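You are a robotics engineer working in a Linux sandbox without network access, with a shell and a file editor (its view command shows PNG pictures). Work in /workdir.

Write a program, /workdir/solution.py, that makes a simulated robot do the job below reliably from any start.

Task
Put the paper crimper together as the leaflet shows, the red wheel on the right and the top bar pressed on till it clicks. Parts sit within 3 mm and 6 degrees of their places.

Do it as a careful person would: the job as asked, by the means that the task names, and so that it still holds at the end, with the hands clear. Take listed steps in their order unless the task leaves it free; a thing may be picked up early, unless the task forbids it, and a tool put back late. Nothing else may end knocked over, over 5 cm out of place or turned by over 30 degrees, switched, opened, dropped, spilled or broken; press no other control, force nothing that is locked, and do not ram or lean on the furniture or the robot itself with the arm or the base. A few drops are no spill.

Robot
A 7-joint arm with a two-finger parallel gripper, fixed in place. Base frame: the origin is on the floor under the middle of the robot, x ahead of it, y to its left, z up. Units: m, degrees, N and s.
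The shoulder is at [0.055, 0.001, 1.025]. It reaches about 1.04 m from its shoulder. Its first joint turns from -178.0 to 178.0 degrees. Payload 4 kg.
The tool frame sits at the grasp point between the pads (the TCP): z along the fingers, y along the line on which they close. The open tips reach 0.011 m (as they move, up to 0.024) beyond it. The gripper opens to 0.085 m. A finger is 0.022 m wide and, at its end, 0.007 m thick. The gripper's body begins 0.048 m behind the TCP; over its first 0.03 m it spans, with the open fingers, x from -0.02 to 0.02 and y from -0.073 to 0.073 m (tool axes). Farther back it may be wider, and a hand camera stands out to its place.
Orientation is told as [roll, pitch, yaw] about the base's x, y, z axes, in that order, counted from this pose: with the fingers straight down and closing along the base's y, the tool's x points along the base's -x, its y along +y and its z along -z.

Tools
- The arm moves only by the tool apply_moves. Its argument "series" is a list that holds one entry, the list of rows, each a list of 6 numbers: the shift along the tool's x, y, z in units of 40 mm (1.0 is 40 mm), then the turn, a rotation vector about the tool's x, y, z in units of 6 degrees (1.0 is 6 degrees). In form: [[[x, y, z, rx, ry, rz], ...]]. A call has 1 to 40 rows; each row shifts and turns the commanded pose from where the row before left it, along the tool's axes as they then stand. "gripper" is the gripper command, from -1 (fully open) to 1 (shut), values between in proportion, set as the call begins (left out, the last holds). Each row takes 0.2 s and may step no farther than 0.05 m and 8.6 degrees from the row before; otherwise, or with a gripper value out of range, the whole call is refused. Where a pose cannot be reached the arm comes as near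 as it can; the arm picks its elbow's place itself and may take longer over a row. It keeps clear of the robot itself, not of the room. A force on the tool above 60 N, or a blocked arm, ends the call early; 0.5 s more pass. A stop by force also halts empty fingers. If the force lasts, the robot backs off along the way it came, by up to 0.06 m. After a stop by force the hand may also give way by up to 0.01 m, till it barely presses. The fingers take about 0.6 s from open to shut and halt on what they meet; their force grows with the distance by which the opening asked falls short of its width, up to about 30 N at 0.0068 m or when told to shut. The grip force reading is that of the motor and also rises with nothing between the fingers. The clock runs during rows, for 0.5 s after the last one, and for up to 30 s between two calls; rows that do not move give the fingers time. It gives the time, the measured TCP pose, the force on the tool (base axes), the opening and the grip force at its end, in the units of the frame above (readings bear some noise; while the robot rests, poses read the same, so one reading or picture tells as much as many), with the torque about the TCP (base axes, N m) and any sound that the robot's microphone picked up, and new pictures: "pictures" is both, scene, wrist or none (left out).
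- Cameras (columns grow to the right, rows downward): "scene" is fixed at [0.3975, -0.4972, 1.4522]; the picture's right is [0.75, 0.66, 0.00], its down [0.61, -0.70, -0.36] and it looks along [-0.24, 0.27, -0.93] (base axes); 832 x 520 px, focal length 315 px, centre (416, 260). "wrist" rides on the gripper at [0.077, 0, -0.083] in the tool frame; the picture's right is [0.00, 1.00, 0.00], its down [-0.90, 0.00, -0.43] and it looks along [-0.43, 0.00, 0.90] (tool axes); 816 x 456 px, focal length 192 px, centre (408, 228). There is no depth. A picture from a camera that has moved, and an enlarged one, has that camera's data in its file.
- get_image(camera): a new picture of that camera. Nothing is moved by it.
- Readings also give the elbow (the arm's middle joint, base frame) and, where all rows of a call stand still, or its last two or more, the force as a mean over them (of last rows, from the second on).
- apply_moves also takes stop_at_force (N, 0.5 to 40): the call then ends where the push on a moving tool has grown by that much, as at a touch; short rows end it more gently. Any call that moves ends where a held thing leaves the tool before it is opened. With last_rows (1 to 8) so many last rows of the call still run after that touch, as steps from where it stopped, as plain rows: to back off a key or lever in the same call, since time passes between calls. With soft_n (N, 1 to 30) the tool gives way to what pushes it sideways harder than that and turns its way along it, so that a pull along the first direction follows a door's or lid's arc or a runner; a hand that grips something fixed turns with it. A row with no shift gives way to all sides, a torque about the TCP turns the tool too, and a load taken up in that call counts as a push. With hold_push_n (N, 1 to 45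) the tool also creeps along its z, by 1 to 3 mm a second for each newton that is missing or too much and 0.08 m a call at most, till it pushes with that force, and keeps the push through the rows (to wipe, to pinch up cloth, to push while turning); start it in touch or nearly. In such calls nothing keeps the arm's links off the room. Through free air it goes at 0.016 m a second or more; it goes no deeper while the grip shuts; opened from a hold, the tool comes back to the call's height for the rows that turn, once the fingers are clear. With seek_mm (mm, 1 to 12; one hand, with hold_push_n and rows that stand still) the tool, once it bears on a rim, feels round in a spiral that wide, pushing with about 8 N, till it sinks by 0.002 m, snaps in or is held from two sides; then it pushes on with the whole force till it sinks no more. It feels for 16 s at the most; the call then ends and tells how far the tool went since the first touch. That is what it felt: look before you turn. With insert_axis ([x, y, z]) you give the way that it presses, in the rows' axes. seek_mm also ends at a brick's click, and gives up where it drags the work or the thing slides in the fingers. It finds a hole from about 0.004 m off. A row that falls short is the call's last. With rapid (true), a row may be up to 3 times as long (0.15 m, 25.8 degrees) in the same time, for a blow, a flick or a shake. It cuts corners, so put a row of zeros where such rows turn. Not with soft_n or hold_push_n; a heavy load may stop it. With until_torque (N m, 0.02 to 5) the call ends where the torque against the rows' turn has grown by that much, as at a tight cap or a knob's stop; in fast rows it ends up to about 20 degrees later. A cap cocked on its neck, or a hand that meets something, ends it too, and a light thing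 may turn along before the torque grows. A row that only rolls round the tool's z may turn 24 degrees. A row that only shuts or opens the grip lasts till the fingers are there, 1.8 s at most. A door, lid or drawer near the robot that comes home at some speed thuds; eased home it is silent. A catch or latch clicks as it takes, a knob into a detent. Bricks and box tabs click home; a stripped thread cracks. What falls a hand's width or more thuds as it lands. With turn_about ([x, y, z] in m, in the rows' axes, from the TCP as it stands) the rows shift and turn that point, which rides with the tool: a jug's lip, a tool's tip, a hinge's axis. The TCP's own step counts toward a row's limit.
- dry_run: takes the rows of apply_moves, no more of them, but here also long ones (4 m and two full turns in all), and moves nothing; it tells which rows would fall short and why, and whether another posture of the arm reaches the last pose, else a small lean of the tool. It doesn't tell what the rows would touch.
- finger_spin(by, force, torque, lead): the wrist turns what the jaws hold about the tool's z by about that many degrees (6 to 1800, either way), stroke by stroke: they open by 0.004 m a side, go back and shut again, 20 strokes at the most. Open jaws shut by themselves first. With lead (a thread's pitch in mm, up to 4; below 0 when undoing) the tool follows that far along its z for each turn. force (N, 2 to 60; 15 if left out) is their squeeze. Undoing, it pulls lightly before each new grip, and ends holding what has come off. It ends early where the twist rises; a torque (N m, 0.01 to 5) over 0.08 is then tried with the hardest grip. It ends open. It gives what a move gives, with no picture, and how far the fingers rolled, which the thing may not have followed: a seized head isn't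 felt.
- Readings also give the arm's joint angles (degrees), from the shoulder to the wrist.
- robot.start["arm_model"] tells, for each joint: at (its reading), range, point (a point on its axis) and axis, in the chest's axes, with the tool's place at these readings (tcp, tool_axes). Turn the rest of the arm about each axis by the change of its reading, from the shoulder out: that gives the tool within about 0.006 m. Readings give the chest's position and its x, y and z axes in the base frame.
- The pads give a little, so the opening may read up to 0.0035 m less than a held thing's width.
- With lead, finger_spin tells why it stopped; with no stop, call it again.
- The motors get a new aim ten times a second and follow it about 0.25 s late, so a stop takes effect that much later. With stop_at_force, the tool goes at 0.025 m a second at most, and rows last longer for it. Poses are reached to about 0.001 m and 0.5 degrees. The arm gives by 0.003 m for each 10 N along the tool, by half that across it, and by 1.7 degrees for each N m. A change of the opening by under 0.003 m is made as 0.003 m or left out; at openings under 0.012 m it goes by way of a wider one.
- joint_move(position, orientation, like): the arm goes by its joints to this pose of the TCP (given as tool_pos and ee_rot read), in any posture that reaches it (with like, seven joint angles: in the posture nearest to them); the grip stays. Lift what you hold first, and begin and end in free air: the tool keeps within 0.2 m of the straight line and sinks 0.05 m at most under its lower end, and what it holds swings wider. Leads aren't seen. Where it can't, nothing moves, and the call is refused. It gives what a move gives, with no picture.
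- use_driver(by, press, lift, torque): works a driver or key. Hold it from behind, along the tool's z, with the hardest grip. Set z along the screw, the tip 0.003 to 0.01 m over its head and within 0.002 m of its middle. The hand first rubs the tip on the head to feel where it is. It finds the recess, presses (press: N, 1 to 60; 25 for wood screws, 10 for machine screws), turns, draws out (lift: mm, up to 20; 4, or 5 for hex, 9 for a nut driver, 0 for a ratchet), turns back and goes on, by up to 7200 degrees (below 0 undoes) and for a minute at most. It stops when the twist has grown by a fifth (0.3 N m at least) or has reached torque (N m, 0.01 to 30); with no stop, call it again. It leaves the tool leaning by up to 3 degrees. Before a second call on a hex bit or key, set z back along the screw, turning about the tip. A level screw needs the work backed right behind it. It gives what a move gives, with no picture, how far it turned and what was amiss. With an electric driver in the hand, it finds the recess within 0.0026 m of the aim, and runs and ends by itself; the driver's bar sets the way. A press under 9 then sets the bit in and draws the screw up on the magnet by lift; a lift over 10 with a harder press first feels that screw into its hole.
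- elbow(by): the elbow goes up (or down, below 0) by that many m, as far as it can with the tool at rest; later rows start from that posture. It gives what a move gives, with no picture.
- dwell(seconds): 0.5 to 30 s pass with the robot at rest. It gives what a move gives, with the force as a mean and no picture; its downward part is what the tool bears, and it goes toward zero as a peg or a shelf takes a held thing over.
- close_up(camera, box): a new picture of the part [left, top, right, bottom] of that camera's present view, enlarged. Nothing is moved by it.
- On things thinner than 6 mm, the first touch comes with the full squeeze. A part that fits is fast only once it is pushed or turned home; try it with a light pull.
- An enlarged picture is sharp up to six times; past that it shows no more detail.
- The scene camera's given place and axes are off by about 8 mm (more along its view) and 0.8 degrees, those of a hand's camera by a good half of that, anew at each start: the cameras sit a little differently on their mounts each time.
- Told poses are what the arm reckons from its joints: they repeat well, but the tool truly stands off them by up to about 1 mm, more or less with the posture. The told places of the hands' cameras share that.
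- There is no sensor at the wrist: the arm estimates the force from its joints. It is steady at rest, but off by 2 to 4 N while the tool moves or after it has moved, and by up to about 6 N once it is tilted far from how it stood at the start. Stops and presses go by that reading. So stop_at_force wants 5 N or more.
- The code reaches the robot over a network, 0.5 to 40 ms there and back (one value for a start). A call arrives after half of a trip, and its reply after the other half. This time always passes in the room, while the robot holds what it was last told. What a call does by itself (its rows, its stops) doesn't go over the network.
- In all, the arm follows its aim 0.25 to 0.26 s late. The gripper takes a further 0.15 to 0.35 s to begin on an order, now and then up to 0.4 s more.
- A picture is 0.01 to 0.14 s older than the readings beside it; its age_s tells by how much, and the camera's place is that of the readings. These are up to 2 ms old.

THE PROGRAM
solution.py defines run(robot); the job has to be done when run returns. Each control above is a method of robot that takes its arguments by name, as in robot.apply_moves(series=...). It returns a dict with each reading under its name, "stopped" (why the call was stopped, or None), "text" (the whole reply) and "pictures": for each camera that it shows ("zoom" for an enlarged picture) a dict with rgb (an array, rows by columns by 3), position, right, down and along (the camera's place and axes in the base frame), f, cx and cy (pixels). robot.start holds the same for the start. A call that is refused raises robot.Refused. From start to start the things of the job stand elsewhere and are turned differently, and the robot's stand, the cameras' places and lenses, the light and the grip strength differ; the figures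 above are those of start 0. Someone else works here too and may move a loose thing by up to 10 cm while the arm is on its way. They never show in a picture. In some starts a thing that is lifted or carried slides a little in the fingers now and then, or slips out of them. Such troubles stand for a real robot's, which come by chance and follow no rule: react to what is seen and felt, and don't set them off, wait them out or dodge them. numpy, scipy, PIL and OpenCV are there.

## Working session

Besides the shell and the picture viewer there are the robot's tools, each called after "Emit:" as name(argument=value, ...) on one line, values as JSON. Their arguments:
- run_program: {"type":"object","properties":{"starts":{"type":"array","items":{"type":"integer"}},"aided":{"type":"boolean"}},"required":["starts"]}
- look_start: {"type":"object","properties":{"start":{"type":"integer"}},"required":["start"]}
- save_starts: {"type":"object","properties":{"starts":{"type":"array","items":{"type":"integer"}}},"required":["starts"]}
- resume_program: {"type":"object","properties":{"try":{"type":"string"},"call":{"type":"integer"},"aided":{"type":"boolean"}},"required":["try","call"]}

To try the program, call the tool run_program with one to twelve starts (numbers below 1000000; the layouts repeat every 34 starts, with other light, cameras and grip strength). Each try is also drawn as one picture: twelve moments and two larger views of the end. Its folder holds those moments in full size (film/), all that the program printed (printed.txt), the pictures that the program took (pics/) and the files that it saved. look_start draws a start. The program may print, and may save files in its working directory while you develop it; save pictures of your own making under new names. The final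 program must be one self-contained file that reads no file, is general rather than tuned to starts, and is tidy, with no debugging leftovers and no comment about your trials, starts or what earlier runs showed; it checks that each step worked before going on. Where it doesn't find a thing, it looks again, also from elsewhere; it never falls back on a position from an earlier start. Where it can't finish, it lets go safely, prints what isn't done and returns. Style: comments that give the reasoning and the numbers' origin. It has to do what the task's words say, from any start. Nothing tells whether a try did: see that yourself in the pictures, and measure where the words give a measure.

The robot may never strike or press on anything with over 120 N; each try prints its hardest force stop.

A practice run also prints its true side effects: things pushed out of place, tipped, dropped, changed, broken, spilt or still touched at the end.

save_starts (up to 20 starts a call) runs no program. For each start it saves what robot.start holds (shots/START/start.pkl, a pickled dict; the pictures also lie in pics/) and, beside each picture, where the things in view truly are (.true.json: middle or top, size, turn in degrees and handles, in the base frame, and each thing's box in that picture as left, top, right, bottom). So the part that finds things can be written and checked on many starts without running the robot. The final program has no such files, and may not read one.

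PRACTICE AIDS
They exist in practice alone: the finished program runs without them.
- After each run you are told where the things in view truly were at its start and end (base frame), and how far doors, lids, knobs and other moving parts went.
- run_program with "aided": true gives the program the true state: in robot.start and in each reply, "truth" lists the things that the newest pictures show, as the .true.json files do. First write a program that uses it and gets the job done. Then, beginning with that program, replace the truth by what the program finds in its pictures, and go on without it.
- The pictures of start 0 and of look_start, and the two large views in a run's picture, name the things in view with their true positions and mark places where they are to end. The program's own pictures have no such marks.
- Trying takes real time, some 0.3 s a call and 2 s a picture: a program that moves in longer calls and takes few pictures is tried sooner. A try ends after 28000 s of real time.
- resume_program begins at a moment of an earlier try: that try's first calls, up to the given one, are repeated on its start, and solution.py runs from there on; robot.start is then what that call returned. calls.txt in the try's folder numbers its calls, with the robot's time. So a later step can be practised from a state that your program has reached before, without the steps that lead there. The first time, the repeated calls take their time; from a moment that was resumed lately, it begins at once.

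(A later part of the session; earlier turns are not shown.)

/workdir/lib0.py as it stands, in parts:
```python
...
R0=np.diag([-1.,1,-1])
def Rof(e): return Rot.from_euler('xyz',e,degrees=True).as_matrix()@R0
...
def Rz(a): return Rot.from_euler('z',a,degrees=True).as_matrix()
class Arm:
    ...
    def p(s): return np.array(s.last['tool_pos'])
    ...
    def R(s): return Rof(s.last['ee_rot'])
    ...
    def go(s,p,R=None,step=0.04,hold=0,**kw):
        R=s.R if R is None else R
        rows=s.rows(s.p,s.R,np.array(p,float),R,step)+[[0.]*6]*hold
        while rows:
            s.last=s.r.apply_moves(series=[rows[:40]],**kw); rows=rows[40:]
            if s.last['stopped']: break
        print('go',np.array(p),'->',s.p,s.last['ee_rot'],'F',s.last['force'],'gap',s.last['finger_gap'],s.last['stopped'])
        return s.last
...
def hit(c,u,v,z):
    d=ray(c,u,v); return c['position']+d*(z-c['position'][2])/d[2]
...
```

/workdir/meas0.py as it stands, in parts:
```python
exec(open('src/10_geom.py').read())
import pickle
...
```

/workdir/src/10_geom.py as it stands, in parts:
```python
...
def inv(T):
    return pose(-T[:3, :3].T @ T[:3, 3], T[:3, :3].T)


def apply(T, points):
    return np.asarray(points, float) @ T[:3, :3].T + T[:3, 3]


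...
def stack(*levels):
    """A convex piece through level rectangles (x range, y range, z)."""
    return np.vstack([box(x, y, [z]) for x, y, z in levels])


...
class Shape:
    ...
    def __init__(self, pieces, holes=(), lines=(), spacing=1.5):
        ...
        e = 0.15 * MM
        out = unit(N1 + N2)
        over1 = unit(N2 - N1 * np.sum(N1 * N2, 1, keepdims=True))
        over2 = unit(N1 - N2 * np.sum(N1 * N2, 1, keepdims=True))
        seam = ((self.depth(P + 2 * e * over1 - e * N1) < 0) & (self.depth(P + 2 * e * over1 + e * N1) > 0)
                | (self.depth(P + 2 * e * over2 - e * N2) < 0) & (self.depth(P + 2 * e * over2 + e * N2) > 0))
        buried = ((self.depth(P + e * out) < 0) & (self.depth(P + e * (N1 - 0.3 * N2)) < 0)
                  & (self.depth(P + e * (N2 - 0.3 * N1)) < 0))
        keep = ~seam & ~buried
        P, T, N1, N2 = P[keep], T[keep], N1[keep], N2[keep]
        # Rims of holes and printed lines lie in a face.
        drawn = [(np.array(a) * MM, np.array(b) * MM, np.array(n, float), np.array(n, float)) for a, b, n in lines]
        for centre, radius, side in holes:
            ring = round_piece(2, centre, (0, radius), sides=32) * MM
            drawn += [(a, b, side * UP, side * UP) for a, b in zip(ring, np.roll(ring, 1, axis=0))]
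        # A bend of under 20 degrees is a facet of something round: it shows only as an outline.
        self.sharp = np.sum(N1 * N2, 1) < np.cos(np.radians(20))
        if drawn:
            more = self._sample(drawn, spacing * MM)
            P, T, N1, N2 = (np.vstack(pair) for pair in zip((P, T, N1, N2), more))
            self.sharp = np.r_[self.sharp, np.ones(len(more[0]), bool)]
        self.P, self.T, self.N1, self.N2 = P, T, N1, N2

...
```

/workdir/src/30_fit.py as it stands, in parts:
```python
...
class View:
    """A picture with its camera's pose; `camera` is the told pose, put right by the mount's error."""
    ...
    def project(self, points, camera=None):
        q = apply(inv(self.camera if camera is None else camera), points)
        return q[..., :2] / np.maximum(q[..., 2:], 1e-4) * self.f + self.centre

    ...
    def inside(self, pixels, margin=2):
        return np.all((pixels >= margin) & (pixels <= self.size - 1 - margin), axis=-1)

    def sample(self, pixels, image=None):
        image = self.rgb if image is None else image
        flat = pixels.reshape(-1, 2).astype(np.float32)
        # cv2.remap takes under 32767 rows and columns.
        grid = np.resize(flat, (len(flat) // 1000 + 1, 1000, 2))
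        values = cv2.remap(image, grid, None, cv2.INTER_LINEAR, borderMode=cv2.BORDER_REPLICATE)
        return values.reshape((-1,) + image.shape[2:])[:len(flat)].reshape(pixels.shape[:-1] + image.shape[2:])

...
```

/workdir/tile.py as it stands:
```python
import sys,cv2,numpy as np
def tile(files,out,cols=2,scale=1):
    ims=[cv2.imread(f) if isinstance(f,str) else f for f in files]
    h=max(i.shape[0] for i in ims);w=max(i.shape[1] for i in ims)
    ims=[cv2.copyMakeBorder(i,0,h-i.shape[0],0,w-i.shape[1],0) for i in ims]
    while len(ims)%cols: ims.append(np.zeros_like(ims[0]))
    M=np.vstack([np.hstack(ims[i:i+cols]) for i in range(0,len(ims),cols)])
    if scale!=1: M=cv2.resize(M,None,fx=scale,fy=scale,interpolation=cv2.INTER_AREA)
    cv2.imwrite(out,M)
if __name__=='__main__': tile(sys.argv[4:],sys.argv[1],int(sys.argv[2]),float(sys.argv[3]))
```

View /workdir/v/a.png

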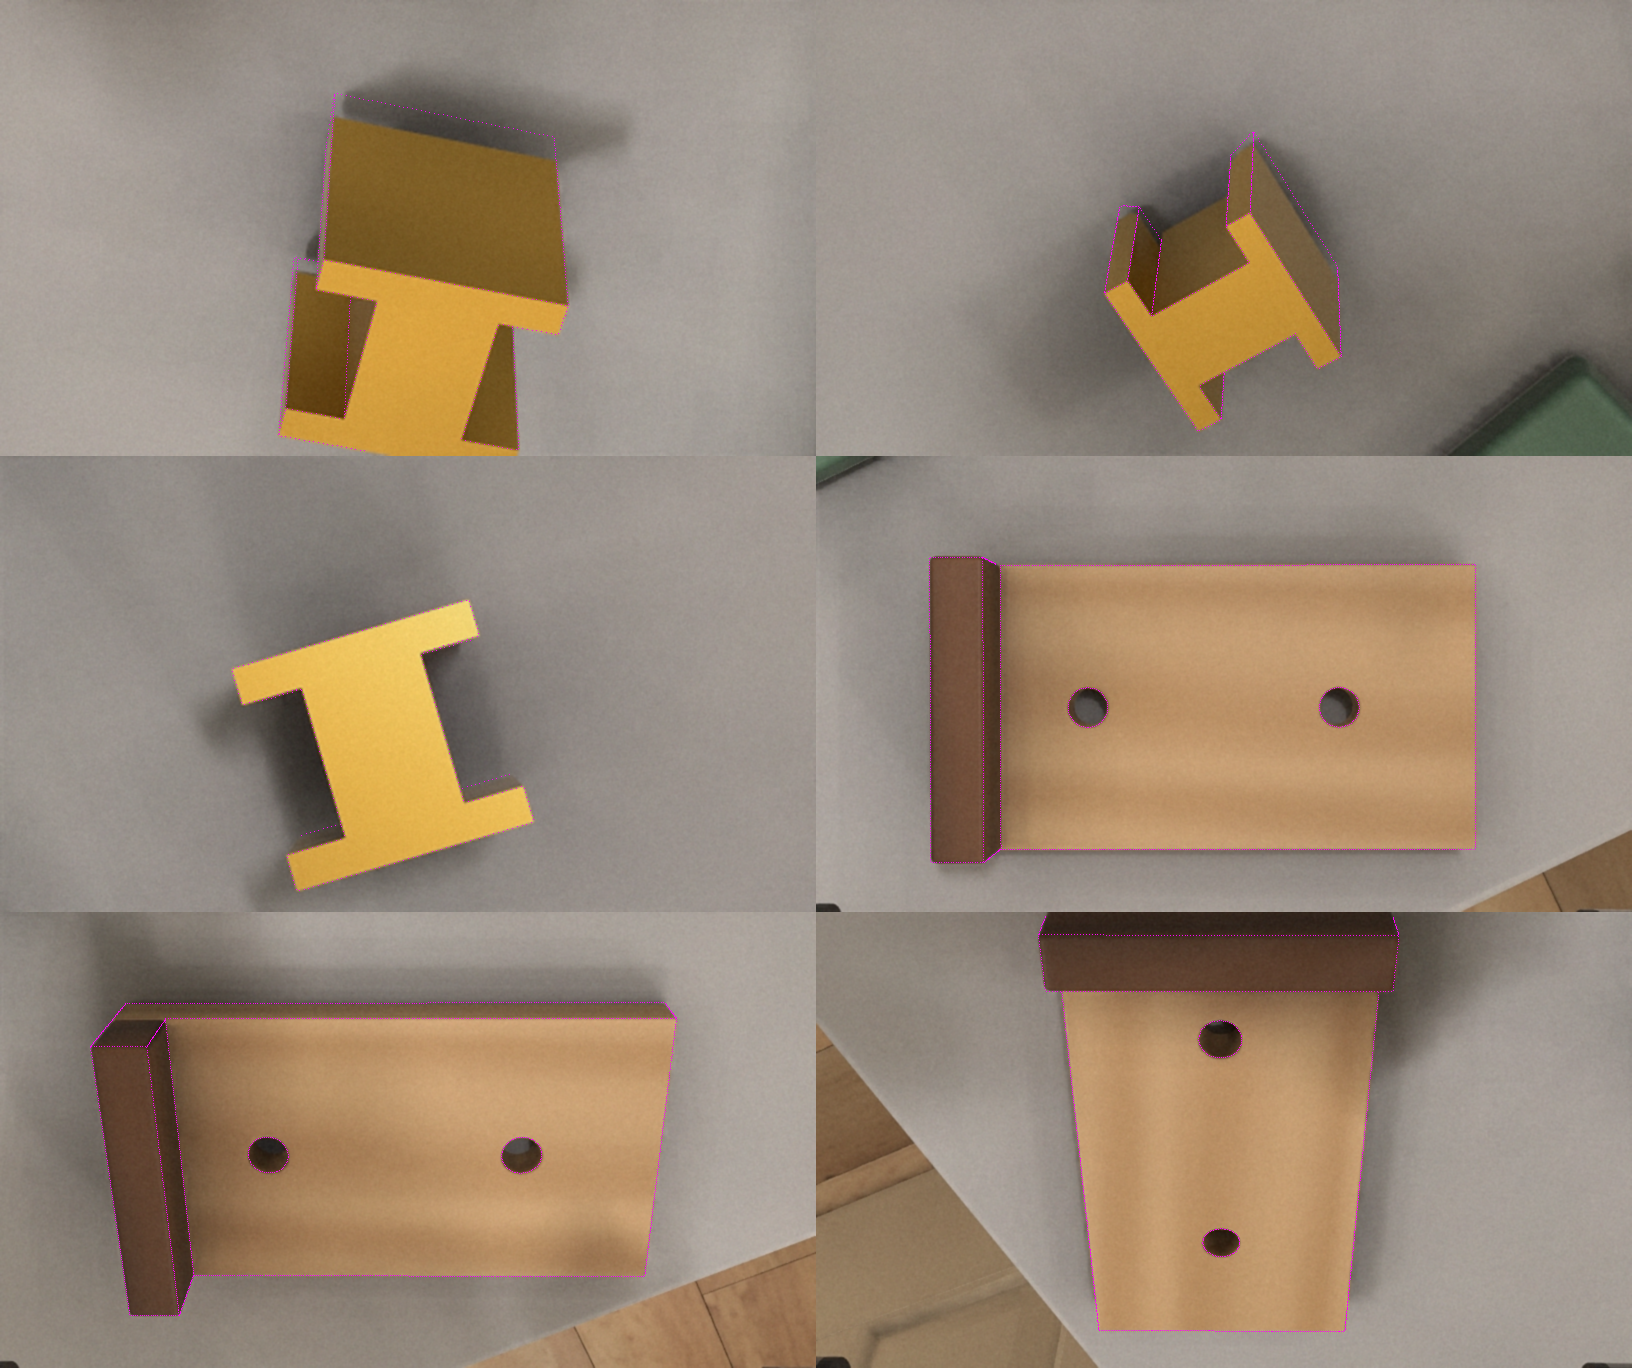

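View /workdir/v/b.png

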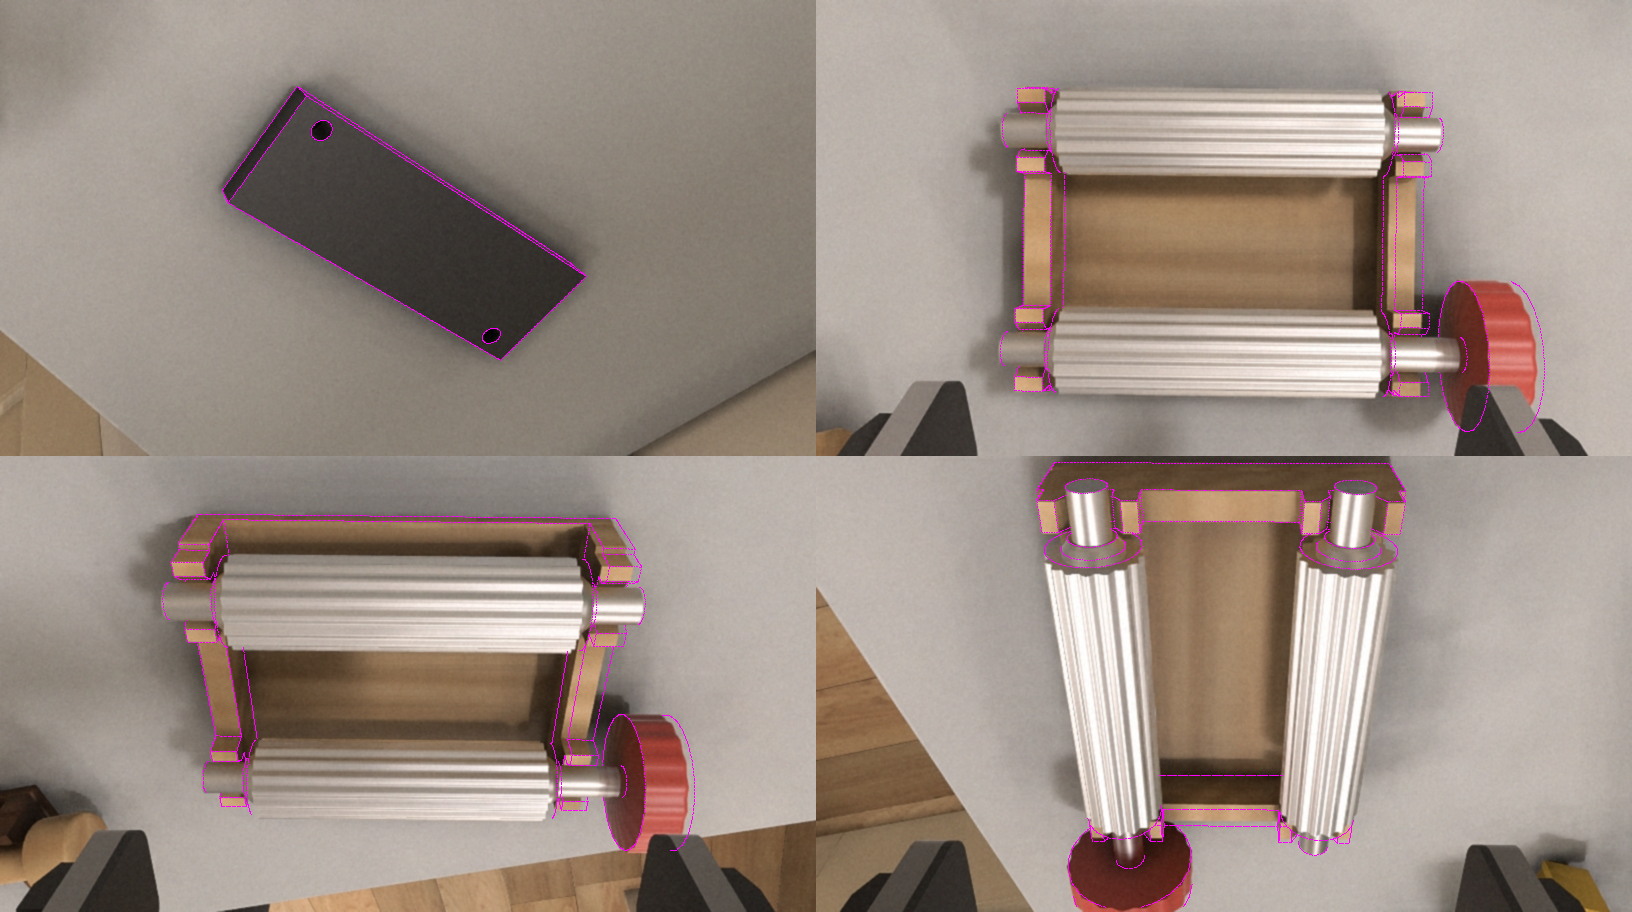

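```bash
cd /workdir; cat > body.py <<'E'
def run(robot):
    a=Arm(robot)
    a.go([0.50,0.32,0.95],Rz(-45)@R0)
    a.go([0.50,0.32,0.85],Rz(-90)@R0)
    p0=a.p.copy();R=a.R;cmd=np.zeros(3)
    def step(d,n=1,hold=0,**kw):
        nonlocal cmd
        d=np.array(d,float)
        t=a.last['time']
        a.last=robot.apply_moves(series=[[[float(x) for x in R.T@d/n/40]+[0,0,0]]*n+[[0]*6]*hold],**kw);cmd+=d
        print(d,'err',((a.p-p0)*1000-cmd).round(1),a.last['ee_rot'],a.last['force'],round(a.last['time']-t,1),a.last['stopped'])
    for i in range(2): step([0,0,0])
    for i in range(3): step([1,0,0])
    for i in range(3): step([-1,0,0])
    for i in range(4): step([0,0.3,0])
    for i in range(2): step([0,-0.3,0],hold=3)
    for i in range(3): step([0,0,-10],4)
    for i in range(2): step([0,0,15],4,hold=3)
    step([40,0,0],2);step([-40,0,0],2);step([0,-40,0],2,hold=3);step([0,40,0],2,hold=3)
    r=robot.get_image(camera='wrist');print(r.keys(),r.get('tool_pos'),a.p,r['pictures']['wrist']['position'])
    r=robot.dwell(seconds=1);print(r['tool_pos'],r['force'])
    a.go([0.50,0.32,0.775],hold=4,gripper=1)
    p0=a.p.copy();cmd=np.zeros(3)
    step([0,0,-20],20,stop_at_force=6);print(a.last['text'])
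    step([0,0,0],3);step([0,0,10],2);step([0,0,-20],4,stop_at_force=6);print(a.p);step([0,0,0],3);step([0,0,10],2)
    r=robot.dry_run(series=[[[0,0,-3,0,0,0],[15,0,0,0,0,0]]]);print(r)
    a.go([0.50,0.32,0.85]);print(a.last['joint angles'])
    r=robot.elbow(by=0.2);print(r['text'])
E
cat lib0.py body.py > solution.py
```

```text
(no output)
```

Emit:
run_program(starts=[3])

```text
start 3: the program ran to its end; ended at 42 s after 37 calls; force stops 0; side effects: none; picture: runs/009_start3/film.png
truly, at the start (base frame, m): red-wheeled roller middle [0.316, 0.335, 0.767], turned 136.0 degrees; plain fluted roller middle [0.322, 0.4, 0.767], turned 118.0 degrees; bearing block middle [0.453, 0.474, 0.752], turned -31.0 degrees; bearing block middle [0.646, 0.396, 0.752], turned -103.0 degrees; feed plate middle [0.63, 0.307, 0.75], turned -26.0 degrees; top bar middle [0.816, 0.395, 0.746], turned -164.0 degrees; roller rest middle [0.314, 0.369, 0.754], turned -14.0 degrees; spindle middle [0.124, 0.327, 0.764], turned 0.0 degrees; spindle rest middle [0.13, 0.327, 0.752], turned 0.0 degrees; crimper leaflet middle [0.523, 0.6, 0.88], turned 0.0 degrees
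truly, at the end (base frame, m): red-wheeled roller middle [0.316, 0.335, 0.767], turned 136.0 degrees; plain fluted roller middle [0.322, 0.4, 0.767], turned 118.0 degrees; bearing block middle [0.453, 0.474, 0.752], turned -31.0 degrees; bearing block middle [0.646, 0.396, 0.752], turned -103.0 degrees; feed plate middle [0.63, 0.307, 0.75], turned -26.0 degrees; top bar middle [0.816, 0.395, 0.746], turned -164.0 degrees; roller rest middle [0.314, 0.369, 0.754], turned -14.0 degrees; crimper leaflet middle [0.523, 0.6, 0.88], turned 0.0 degrees; spindle middle [0.124, 0.327, 0.764], turned 0.0 degrees; spindle rest middle [0.13, 0.327, 0.752], turned 0.0 degrees
stopped', 'text', 'taken', 'pictures']) None [0.4995 0.3215 0.8504] [0.4988 0.3982 0.933 ]
[0.4995, 0.3216, 0.8504] [-0.4, -0.2, -0.1]
go [0.5   0.32  0.775] -> [0.5006 0.3202 0.7747] [0.0, 0.1, -89.8] F [0.4, -0.6, -0.7] gap 0.0 None
[  0.   0. -20.] err [-0.7  0.   8.5] [0.0, 0.1, -89.8] [-0.7, 0.1, 1.3] 3.5 stopped in row 15: the force on the tool changed by as much as was asked; the commanded pose now lies on the row's line, as far along as the tool got
time: 35.0
tool_pos: [0.4999, 0.3202, 0.7632]
ee_rot: [0.0, 0.1, -89.8]
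force: [-0.7, 0.1, 1.3]
ft_torque: [-0.02, -0.08, 0.08]
finger_gap: 0.0
gripper_force: 32.4
joint angles: [45.3, 50.5, 16.4, 85.6, -17.6, 46.3, 67.9]
elbow: [0.2932, 0.228, 1.2909]
joints allow a turn about the tool's z of: [270.0, -160.0]
chest position: [-0.0, -0.0001, 1.0247]
chest axes: [[1.0, 0.0, 0.0], [0.0, 1.0, 0.0], [0.0, 0.0, 1.0]]
stopped in row 15: the force on the tool changed by as much as was asked; the commanded pose now lies on the row's line, as far along as the tool got
[0. 0. 0.] err [-0.6  0.   8.6] [0.0, 0.1, -89.8] [-0.7, 0.2, 0.9] 1.1 None
[ 0.  0. 10.] err [-0.4  0.3  8.6] [0.0, 0.1, -89.8] [0.1, -0.7, -0.7] 0.9 None
[  0.   0. -20.] err [-0.1  0.3 18.2] [0.0, 0.1, -89.8] [1.5, 2.0, 2.6] 1.4 stopped in row 4: the force on the tool changed by as much as was asked; the commanded pose now lies on the row's line, as far along as the tool got
[0.5005 0.3205 0.7629]
[0. 0. 0.] err [-0.1  0.2 18.3] [0.0, 0.1, -89.8] [1.6, 1.9, 2.0] 1.1 None
[ 0.  0. 10.] err [-0.1  0.1 18.7] [0.0, 0.1, -89.8] [1.4, -1.1, 0.1] 1.0 None
{'stopped': None, 'text': 'would fall short: row 2 (row 2: joint 4 at its end (1 is at the shoulder); short by 0.356 m and 0.0 degrees; no clear posture reaches the last pose from here)', 'would fall short': 'row 2 (row 2: joint 4 at its end (1 is at the shoulder); short by 0.356 m and 0.0 degrees; no clear posture reaches the last pose from here)', 'pictures': {}}
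go [0.5  0.32 0.85] -> [0.4992 0.3199 0.8498] [0.1, 0.2, -89.8] F [1.2, 0.1, 0.3] gap 0.0 None
[45.7, 42.7, 17.1, 82.6, -14.0, 56.6, 65.0]
time: 42.3
tool_pos: [0.4993, 0.3199, 0.849]
ee_rot: [0.0, 0.1, -89.8]
force: [0.9, -0.1, 0.3]
ft_torque: [-0.08, 0.08, 0.05]
finger_gap: 0.0
gripper_force: 33.1
joint angles: [45.7, 42.8, 17.1, 82.5, -14.0, 56.7, 65.0]
elbow: [0.265, 0.202, 1.332]
out of reach, approached as far as the arm can: row 1
chest position: [-0.0, -0.0001, 1.0247]
chest axes: [[1.0, 0.0, 0.0], [0.0, 1.0, 0.0], [0.0, 0.0, 1.0]]
```

```bash
cd /workdir; head -32 runs/009_start3/printed.txt
```

```text
go [0.5  0.32 0.95] -> [0.5002 0.3192 0.9499] [-0.1, -0.1, -45.1] F [-1.1, -0.4, 0.9] gap 0.0851 None
go [0.5  0.32 0.85] -> [0.5001 0.321  0.8506] [0.2, 0.1, -90.2] F [1.6, 0.4, 0.0] gap 0.0851 None
[0. 0. 0.] err [-0.2 -0.1 -0.2] [0.2, 0.2, -90.0] [1.8, 0.8, -0.6] 0.7 None
[0. 0. 0.] err [-0.2 -0.1 -0.1] [0.2, 0.2, -90.0] [1.7, 0.8, -0.7] 0.7 None
[1. 0. 0.] err [-0.4 -0.6 -0.1] [0.2, 0.2, -90.0] [0.5, 0.9, 0.4] 0.8 None
[1. 0. 0.] err [-0.7  0.1 -0.3] [0.2, 0.2, -90.0] [1.0, 0.7, 0.5] 0.7 None
[1. 0. 0.] err [-0.4 -0.3 -0.5] [0.2, 0.2, -90.0] [0.3, 1.3, -1.1] 0.7 None
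[-1.  0.  0.] err [-0.4  0.5 -0.2] [0.2, 0.2, -90.0] [0.8, 1.5, -0.2] 0.7 None
[-1.  0.  0.] err [ 0.1 -0.3 -0.1] [0.2, 0.2, -90.0] [0.9, 0.1, -0.2] 0.8 None
[-1.  0.  0.] err [-0.5 -0.2  0.1] [0.2, 0.2, -90.0] [1.8, 1.0, -0.2] 0.7 None
[0.  0.3 0. ] err [-0.4 -0.6  0. ] [0.2, 0.2, -90.0] [1.9, 1.0, -0.2] 0.7 None
[0.  0.3 0. ] err [ 0.2 -0.1 -0.2] [0.2, 0.2, -90.0] [1.4, 0.5, 0.0] 0.7 None
[0.  0.3 0. ] err [-0.9  0.2 -0.2] [0.2, 0.2, -90.0] [0.7, -0.7, -0.2] 0.8 None
[0.  0.3 0. ] err [-0.7 -0.2  0. ] [0.2, 0.2, -90.0] [0.7, -0.8, -0.1] 0.7 None
[ 0.  -0.3  0. ] err [-0.7  0.1 -0.1] [0.2, 0.2, -90.0] [0.7, -0.8, -0.1] 1.3 None
[ 0.  -0.3  0. ] err [-0.7  0.4 -0.1] [0.2, 0.2, -90.0] [0.7, -0.8, -0.2] 1.3 None
[  0.   0. -10.] err [ 0.5  0.1 -0.3] [0.2, 0.2, -90.0] [1.0, -0.6, 0.4] 1.4 None
[  0.   0. -10.] err [-0.6 -0.4 -0.3] [0.2, 0.2, -90.0] [0.9, -1.6, 0.5] 1.3 None
[  0.   0. -10.] err [-0.7 -0.3 -0.5] [0.2, 0.2, -90.0] [0.5, 1.0, 0.7] 1.3 None
[ 0.  0. 15.] err [-0.1  0.2 -0.2] [0.2, 0.2, -90.0] [0.7, -1.1, -1.1] 1.9 None
[ 0.  0. 15.] err [-0.6 -0.2 -0.6] [0.2, 0.2, -90.0] [-0.5, 0.7, 0.7] 2.0 None
[40.  0.  0.] err [-0.2 -0.  -1.3] [0.0, 0.1, -89.9] [-1.0, -0.6, 0.4] 0.9 None
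[-40.   0.   0.] err [-1.  -0.5 -1.1] [0.2, 0.1, -89.9] [0.9, 1.5, -0.6] 0.9 None
[  0. -40.   0.] err [ 0.1  0.1 -0.5] [0.1, 0.1, -89.9] [1.6, 0.3, 0.1] 1.5 None
[ 0. 40.  0.] err [-0.6 -0.1 -0.2] [0.1, 0.1, -89.9] [-0.5, -0.2, -0.2] 1.6 None
dict_keys(['stopped', 'text', 'taken', 'pictures']) None [0.4995 0.3215 0.8504] [0.4988 0.3982 0.933 ]
[0.4995, 0.3216, 0.8504] [-0.4, -0.2, -0.1]
go [0.5   0.32  0.775] -> [0.5006 0.3202 0.7747] [0.0, 0.1, -89.8] F [0.4, -0.6, -0.7] gap 0.0 None
[  0.   0. -20.] err [-0.7  0.   8.5] [0.0, 0.1, -89.8] [-0.7, 0.1, 1.3] 3.5 stopped in row 15: the force on the tool changed by as much as was asked; the commanded pose now lies on the row's line, as far along as the tool got
time: 35.0
tool_pos: [0.4999, 0.3202, 0.7632]
ee_rot: [0.0, 0.1, -89.8]
```

```bash
cd /workdir; export OMP_NUM_THREADS=1; python3 - <<'E'
import re
s=open('src/10_geom.py').read()
s=s.replace("""        keep = ~seam & ~buried
        P, T, N1, N2 = P[keep], T[keep], N1[keep], N2[keep]
""","""        # A bend of under 20 degrees is a facet of something round: it shows only as an outline.
        sharp = np.sum(N1 * N2, 1) < np.cos(np.radians(20))
        keep = ~(seam & sharp) & ~buried
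        P, T, N1, N2, self.sharp = P[keep], T[keep], N1[keep], N2[keep], sharp[keep]
""").replace("""        # A bend of under 20 degrees is a facet of something round: it shows only as an outline.
        self.sharp = np.sum(N1 * N2, 1) < np.cos(np.radians(20))
""","")
open('src/10_geom.py','w').write(s)
E
cat > t1.py <<'E'
exec(open('dimfit.py').read())
import json
def green(rgb):
    r,g,b=np.moveaxis(rgb+4,-1,0)
    return (g>1.08*r)&(g>1.10*b)&(g>30)
for s in range(34):
    d=pickle.load(open(f'shots/{s}/start.pkl','rb'))
    ax=np.arange(-1,1,0.005);G=np.stack([*np.meshgrid(ax,ax,indexing='ij'),np.full((400,400),0.76)],-1)
    out=[];tot=0
    for c in ['scene','wrist']:
        v=View(d['pictures'][c]);px=v.project(G)
        m=v.sample(px,green(v.rgb).astype(np.float32))*v.inside(px)*(apply(inv(v.camera),G)[...,2]>0)
        r=np.hypot(G[...,0],G[...,1]);m=ndimage.uniform_filter(m,24)*((r>0.3)&(r<0.9));tot=tot+m
        i=np.unravel_index(m.argmax(),m.shape);out.append((G[i][:2],round(float(m.max()),2)))
    i=np.unravel_index(tot.argmax(),m.shape)
    print(s,out,G[i][:2])
E
python3 t1.py; python3 - <<'E'
exec(open('lib0.py').read())
c=pickle.load(open('runs/005_start3/w1.pkl','rb'))
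for uv in [(738,408),(597,177),(60,402),(303,235),(513,235),(265,232)]: print(hit(c,*uv,0.739))
for uv in [(219,24),(598,26)]: print(hit(c,*uv,1.018))
for f in ['t0','t1','b1']:
    d=pickle.load(open(f'runs/006_start3/{f}_s.pkl','rb'));print(np.linalg.norm(d['tool_pos']-0.3095*Rof(d['ee_rot'])[:,2]-[0.055,0.001,1.025]))
m=pickle.load(open('shots/0/start.pkl','rb'))['arm_model'];P=np.array(m['point']);print(np.linalg.norm(P[3]-P[1]),np.linalg.norm(P[5]-P[3]),np.linalg.norm(P[5]-m['tcp']))
E
```

```text
0 [(array([ 0.45, -0.51]), 0.82), (array([ 0.435, -0.52 ]), 0.83)] [ 0.44  -0.515]
1 [(array([0.575, 0.315]), 0.83), (array([0.58 , 0.325]), 0.95)] [0.575 0.32 ]
2 [(array([0.58, 0.58]), 0.21), (array([0.485, 0.37 ]), 0.88)] [0.49  0.365]
3 [(array([0.535, 0.405]), 0.95), (array([0.535, 0.435]), 0.9)] [0.535 0.42 ]
4 [(array([0.515, 0.39 ]), 0.82), (array([0.5  , 0.405]), 0.91)] [0.51 0.4 ]
5 [(array([0.63, 0.36]), 0.82), (array([0.655, 0.375]), 0.83)] [0.64 0.37]
6 [(array([0.48, 0.42]), 0.86), (array([0.475, 0.41 ]), 0.84)] [0.48 0.42]
7 [(array([0.625, 0.36 ]), 0.86), (array([0.625, 0.365]), 0.91)] [0.625 0.365]
8 [(array([0.56, 0.41]), 0.85), (array([0.565, 0.37 ]), 0.82)] [0.565 0.395]
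9 [(array([0.64 , 0.435]), 0.41), (array([0.595, 0.435]), 0.86)] [0.615 0.435]
10 [(array([-0.26, -0.78]), 0.92), (array([0.585, 0.38 ]), 0.84)] [0.575 0.385]
11 [(array([0.47, 0.49]), 0.8), (array([0.47 , 0.495]), 0.81)] [0.47 0.49]
12 [(array([0.54 , 0.265]), 0.86), (array([0.545, 0.245]), 0.8)] [0.54  0.255]
13 [(array([0.605, 0.375]), 0.73), (array([0.595, 0.395]), 0.89)] [0.595 0.39 ]
14 [(array([0.585, 0.405]), 0.85), (array([0.57 , 0.375]), 0.82)] [0.58 0.39]
15 [(array([0.495, 0.43 ]), 0.64), (array([0.48, 0.43]), 0.93)] [0.49 0.43]
16 [(array([0.54, 0.26]), 0.83), (array([0.55, 0.29]), 0.82)] [0.545 0.28 ]
17 [(array([-0.395, -0.53 ]), 0.91), (array([0.535, 0.44 ]), 0.91)] [0.55  0.435]
18 [(array([0.57 , 0.415]), 0.65), (array([0.545, 0.415]), 0.82)] [0.56  0.415]
19 [(array([0.575, 0.455]), 0.88), (array([0.565, 0.45 ]), 0.79)] [0.57  0.455]
20 [(array([ 0.415, -0.51 ]), 0.84), (array([ 0.415, -0.54 ]), 0.84)] [ 0.415 -0.525]
21 [(array([0.545, 0.5  ]), 0.87), (array([0.555, 0.475]), 0.83)] [0.55  0.495]
22 [(array([0.585, 0.39 ]), 0.87), (array([0.57, 0.39]), 0.47)] [0.58 0.39]
23 [(array([0.555, 0.43 ]), 0.87), (array([0.55 , 0.405]), 0.86)] [0.555 0.425]
24 [(array([0.52 , 0.385]), 0.25), (array([0.51, 0.38]), 0.77)] [0.515 0.385]
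25 [(array([0.56, 0.36]), 0.62), (array([0.55, 0.37]), 0.94)] [0.555 0.365]
26 [(array([-0.525, -0.66 ]), 1.0), (array([0.505, 0.45 ]), 0.84)] [0.51 0.45]
27 [(array([0.54, 0.31]), 0.83), (array([0.545, 0.355]), 0.82)] [0.54  0.335]
28 [(array([0.595, 0.385]), 0.77), (array([0.57, 0.39]), 0.83)] [0.585 0.385]
29 [(array([0.545, 0.44 ]), 0.87), (array([0.545, 0.42 ]), 0.83)] [0.545 0.43 ]
30 [(array([0.48, 0.41]), 0.84), (array([0.475, 0.42 ]), 0.89)] [0.475 0.415]
31 [(array([0.485, 0.495]), 0.84), (array([0.465, 0.495]), 0.87)] [0.475 0.495]
32 [(array([0.51 , 0.445]), 0.76), (array([0.505, 0.475]), 0.92)] [0.505 0.46 ]
33 [(array([0.515, 0.455]), 0.49), (array([0.515, 0.465]), 0.88)] [0.515 0.46 ]
[0.9781 0.2515 0.739 ]
[0.9932 0.6826 0.739 ]
[0.0402 0.2577 0.739 ]
[0.3068 0.5193 0.739 ]
[0.7404 0.5198 0.739 ]
[0.2259 0.5263 0.739 ]
[0.3153 0.6353 1.018 ]
[0.7302 0.6312 1.018 ]
0.7383413856332589
0.7389308991067632
0.738653646915095
0.42080739061950895 0.3144485649514082 0.3095004684972221
```

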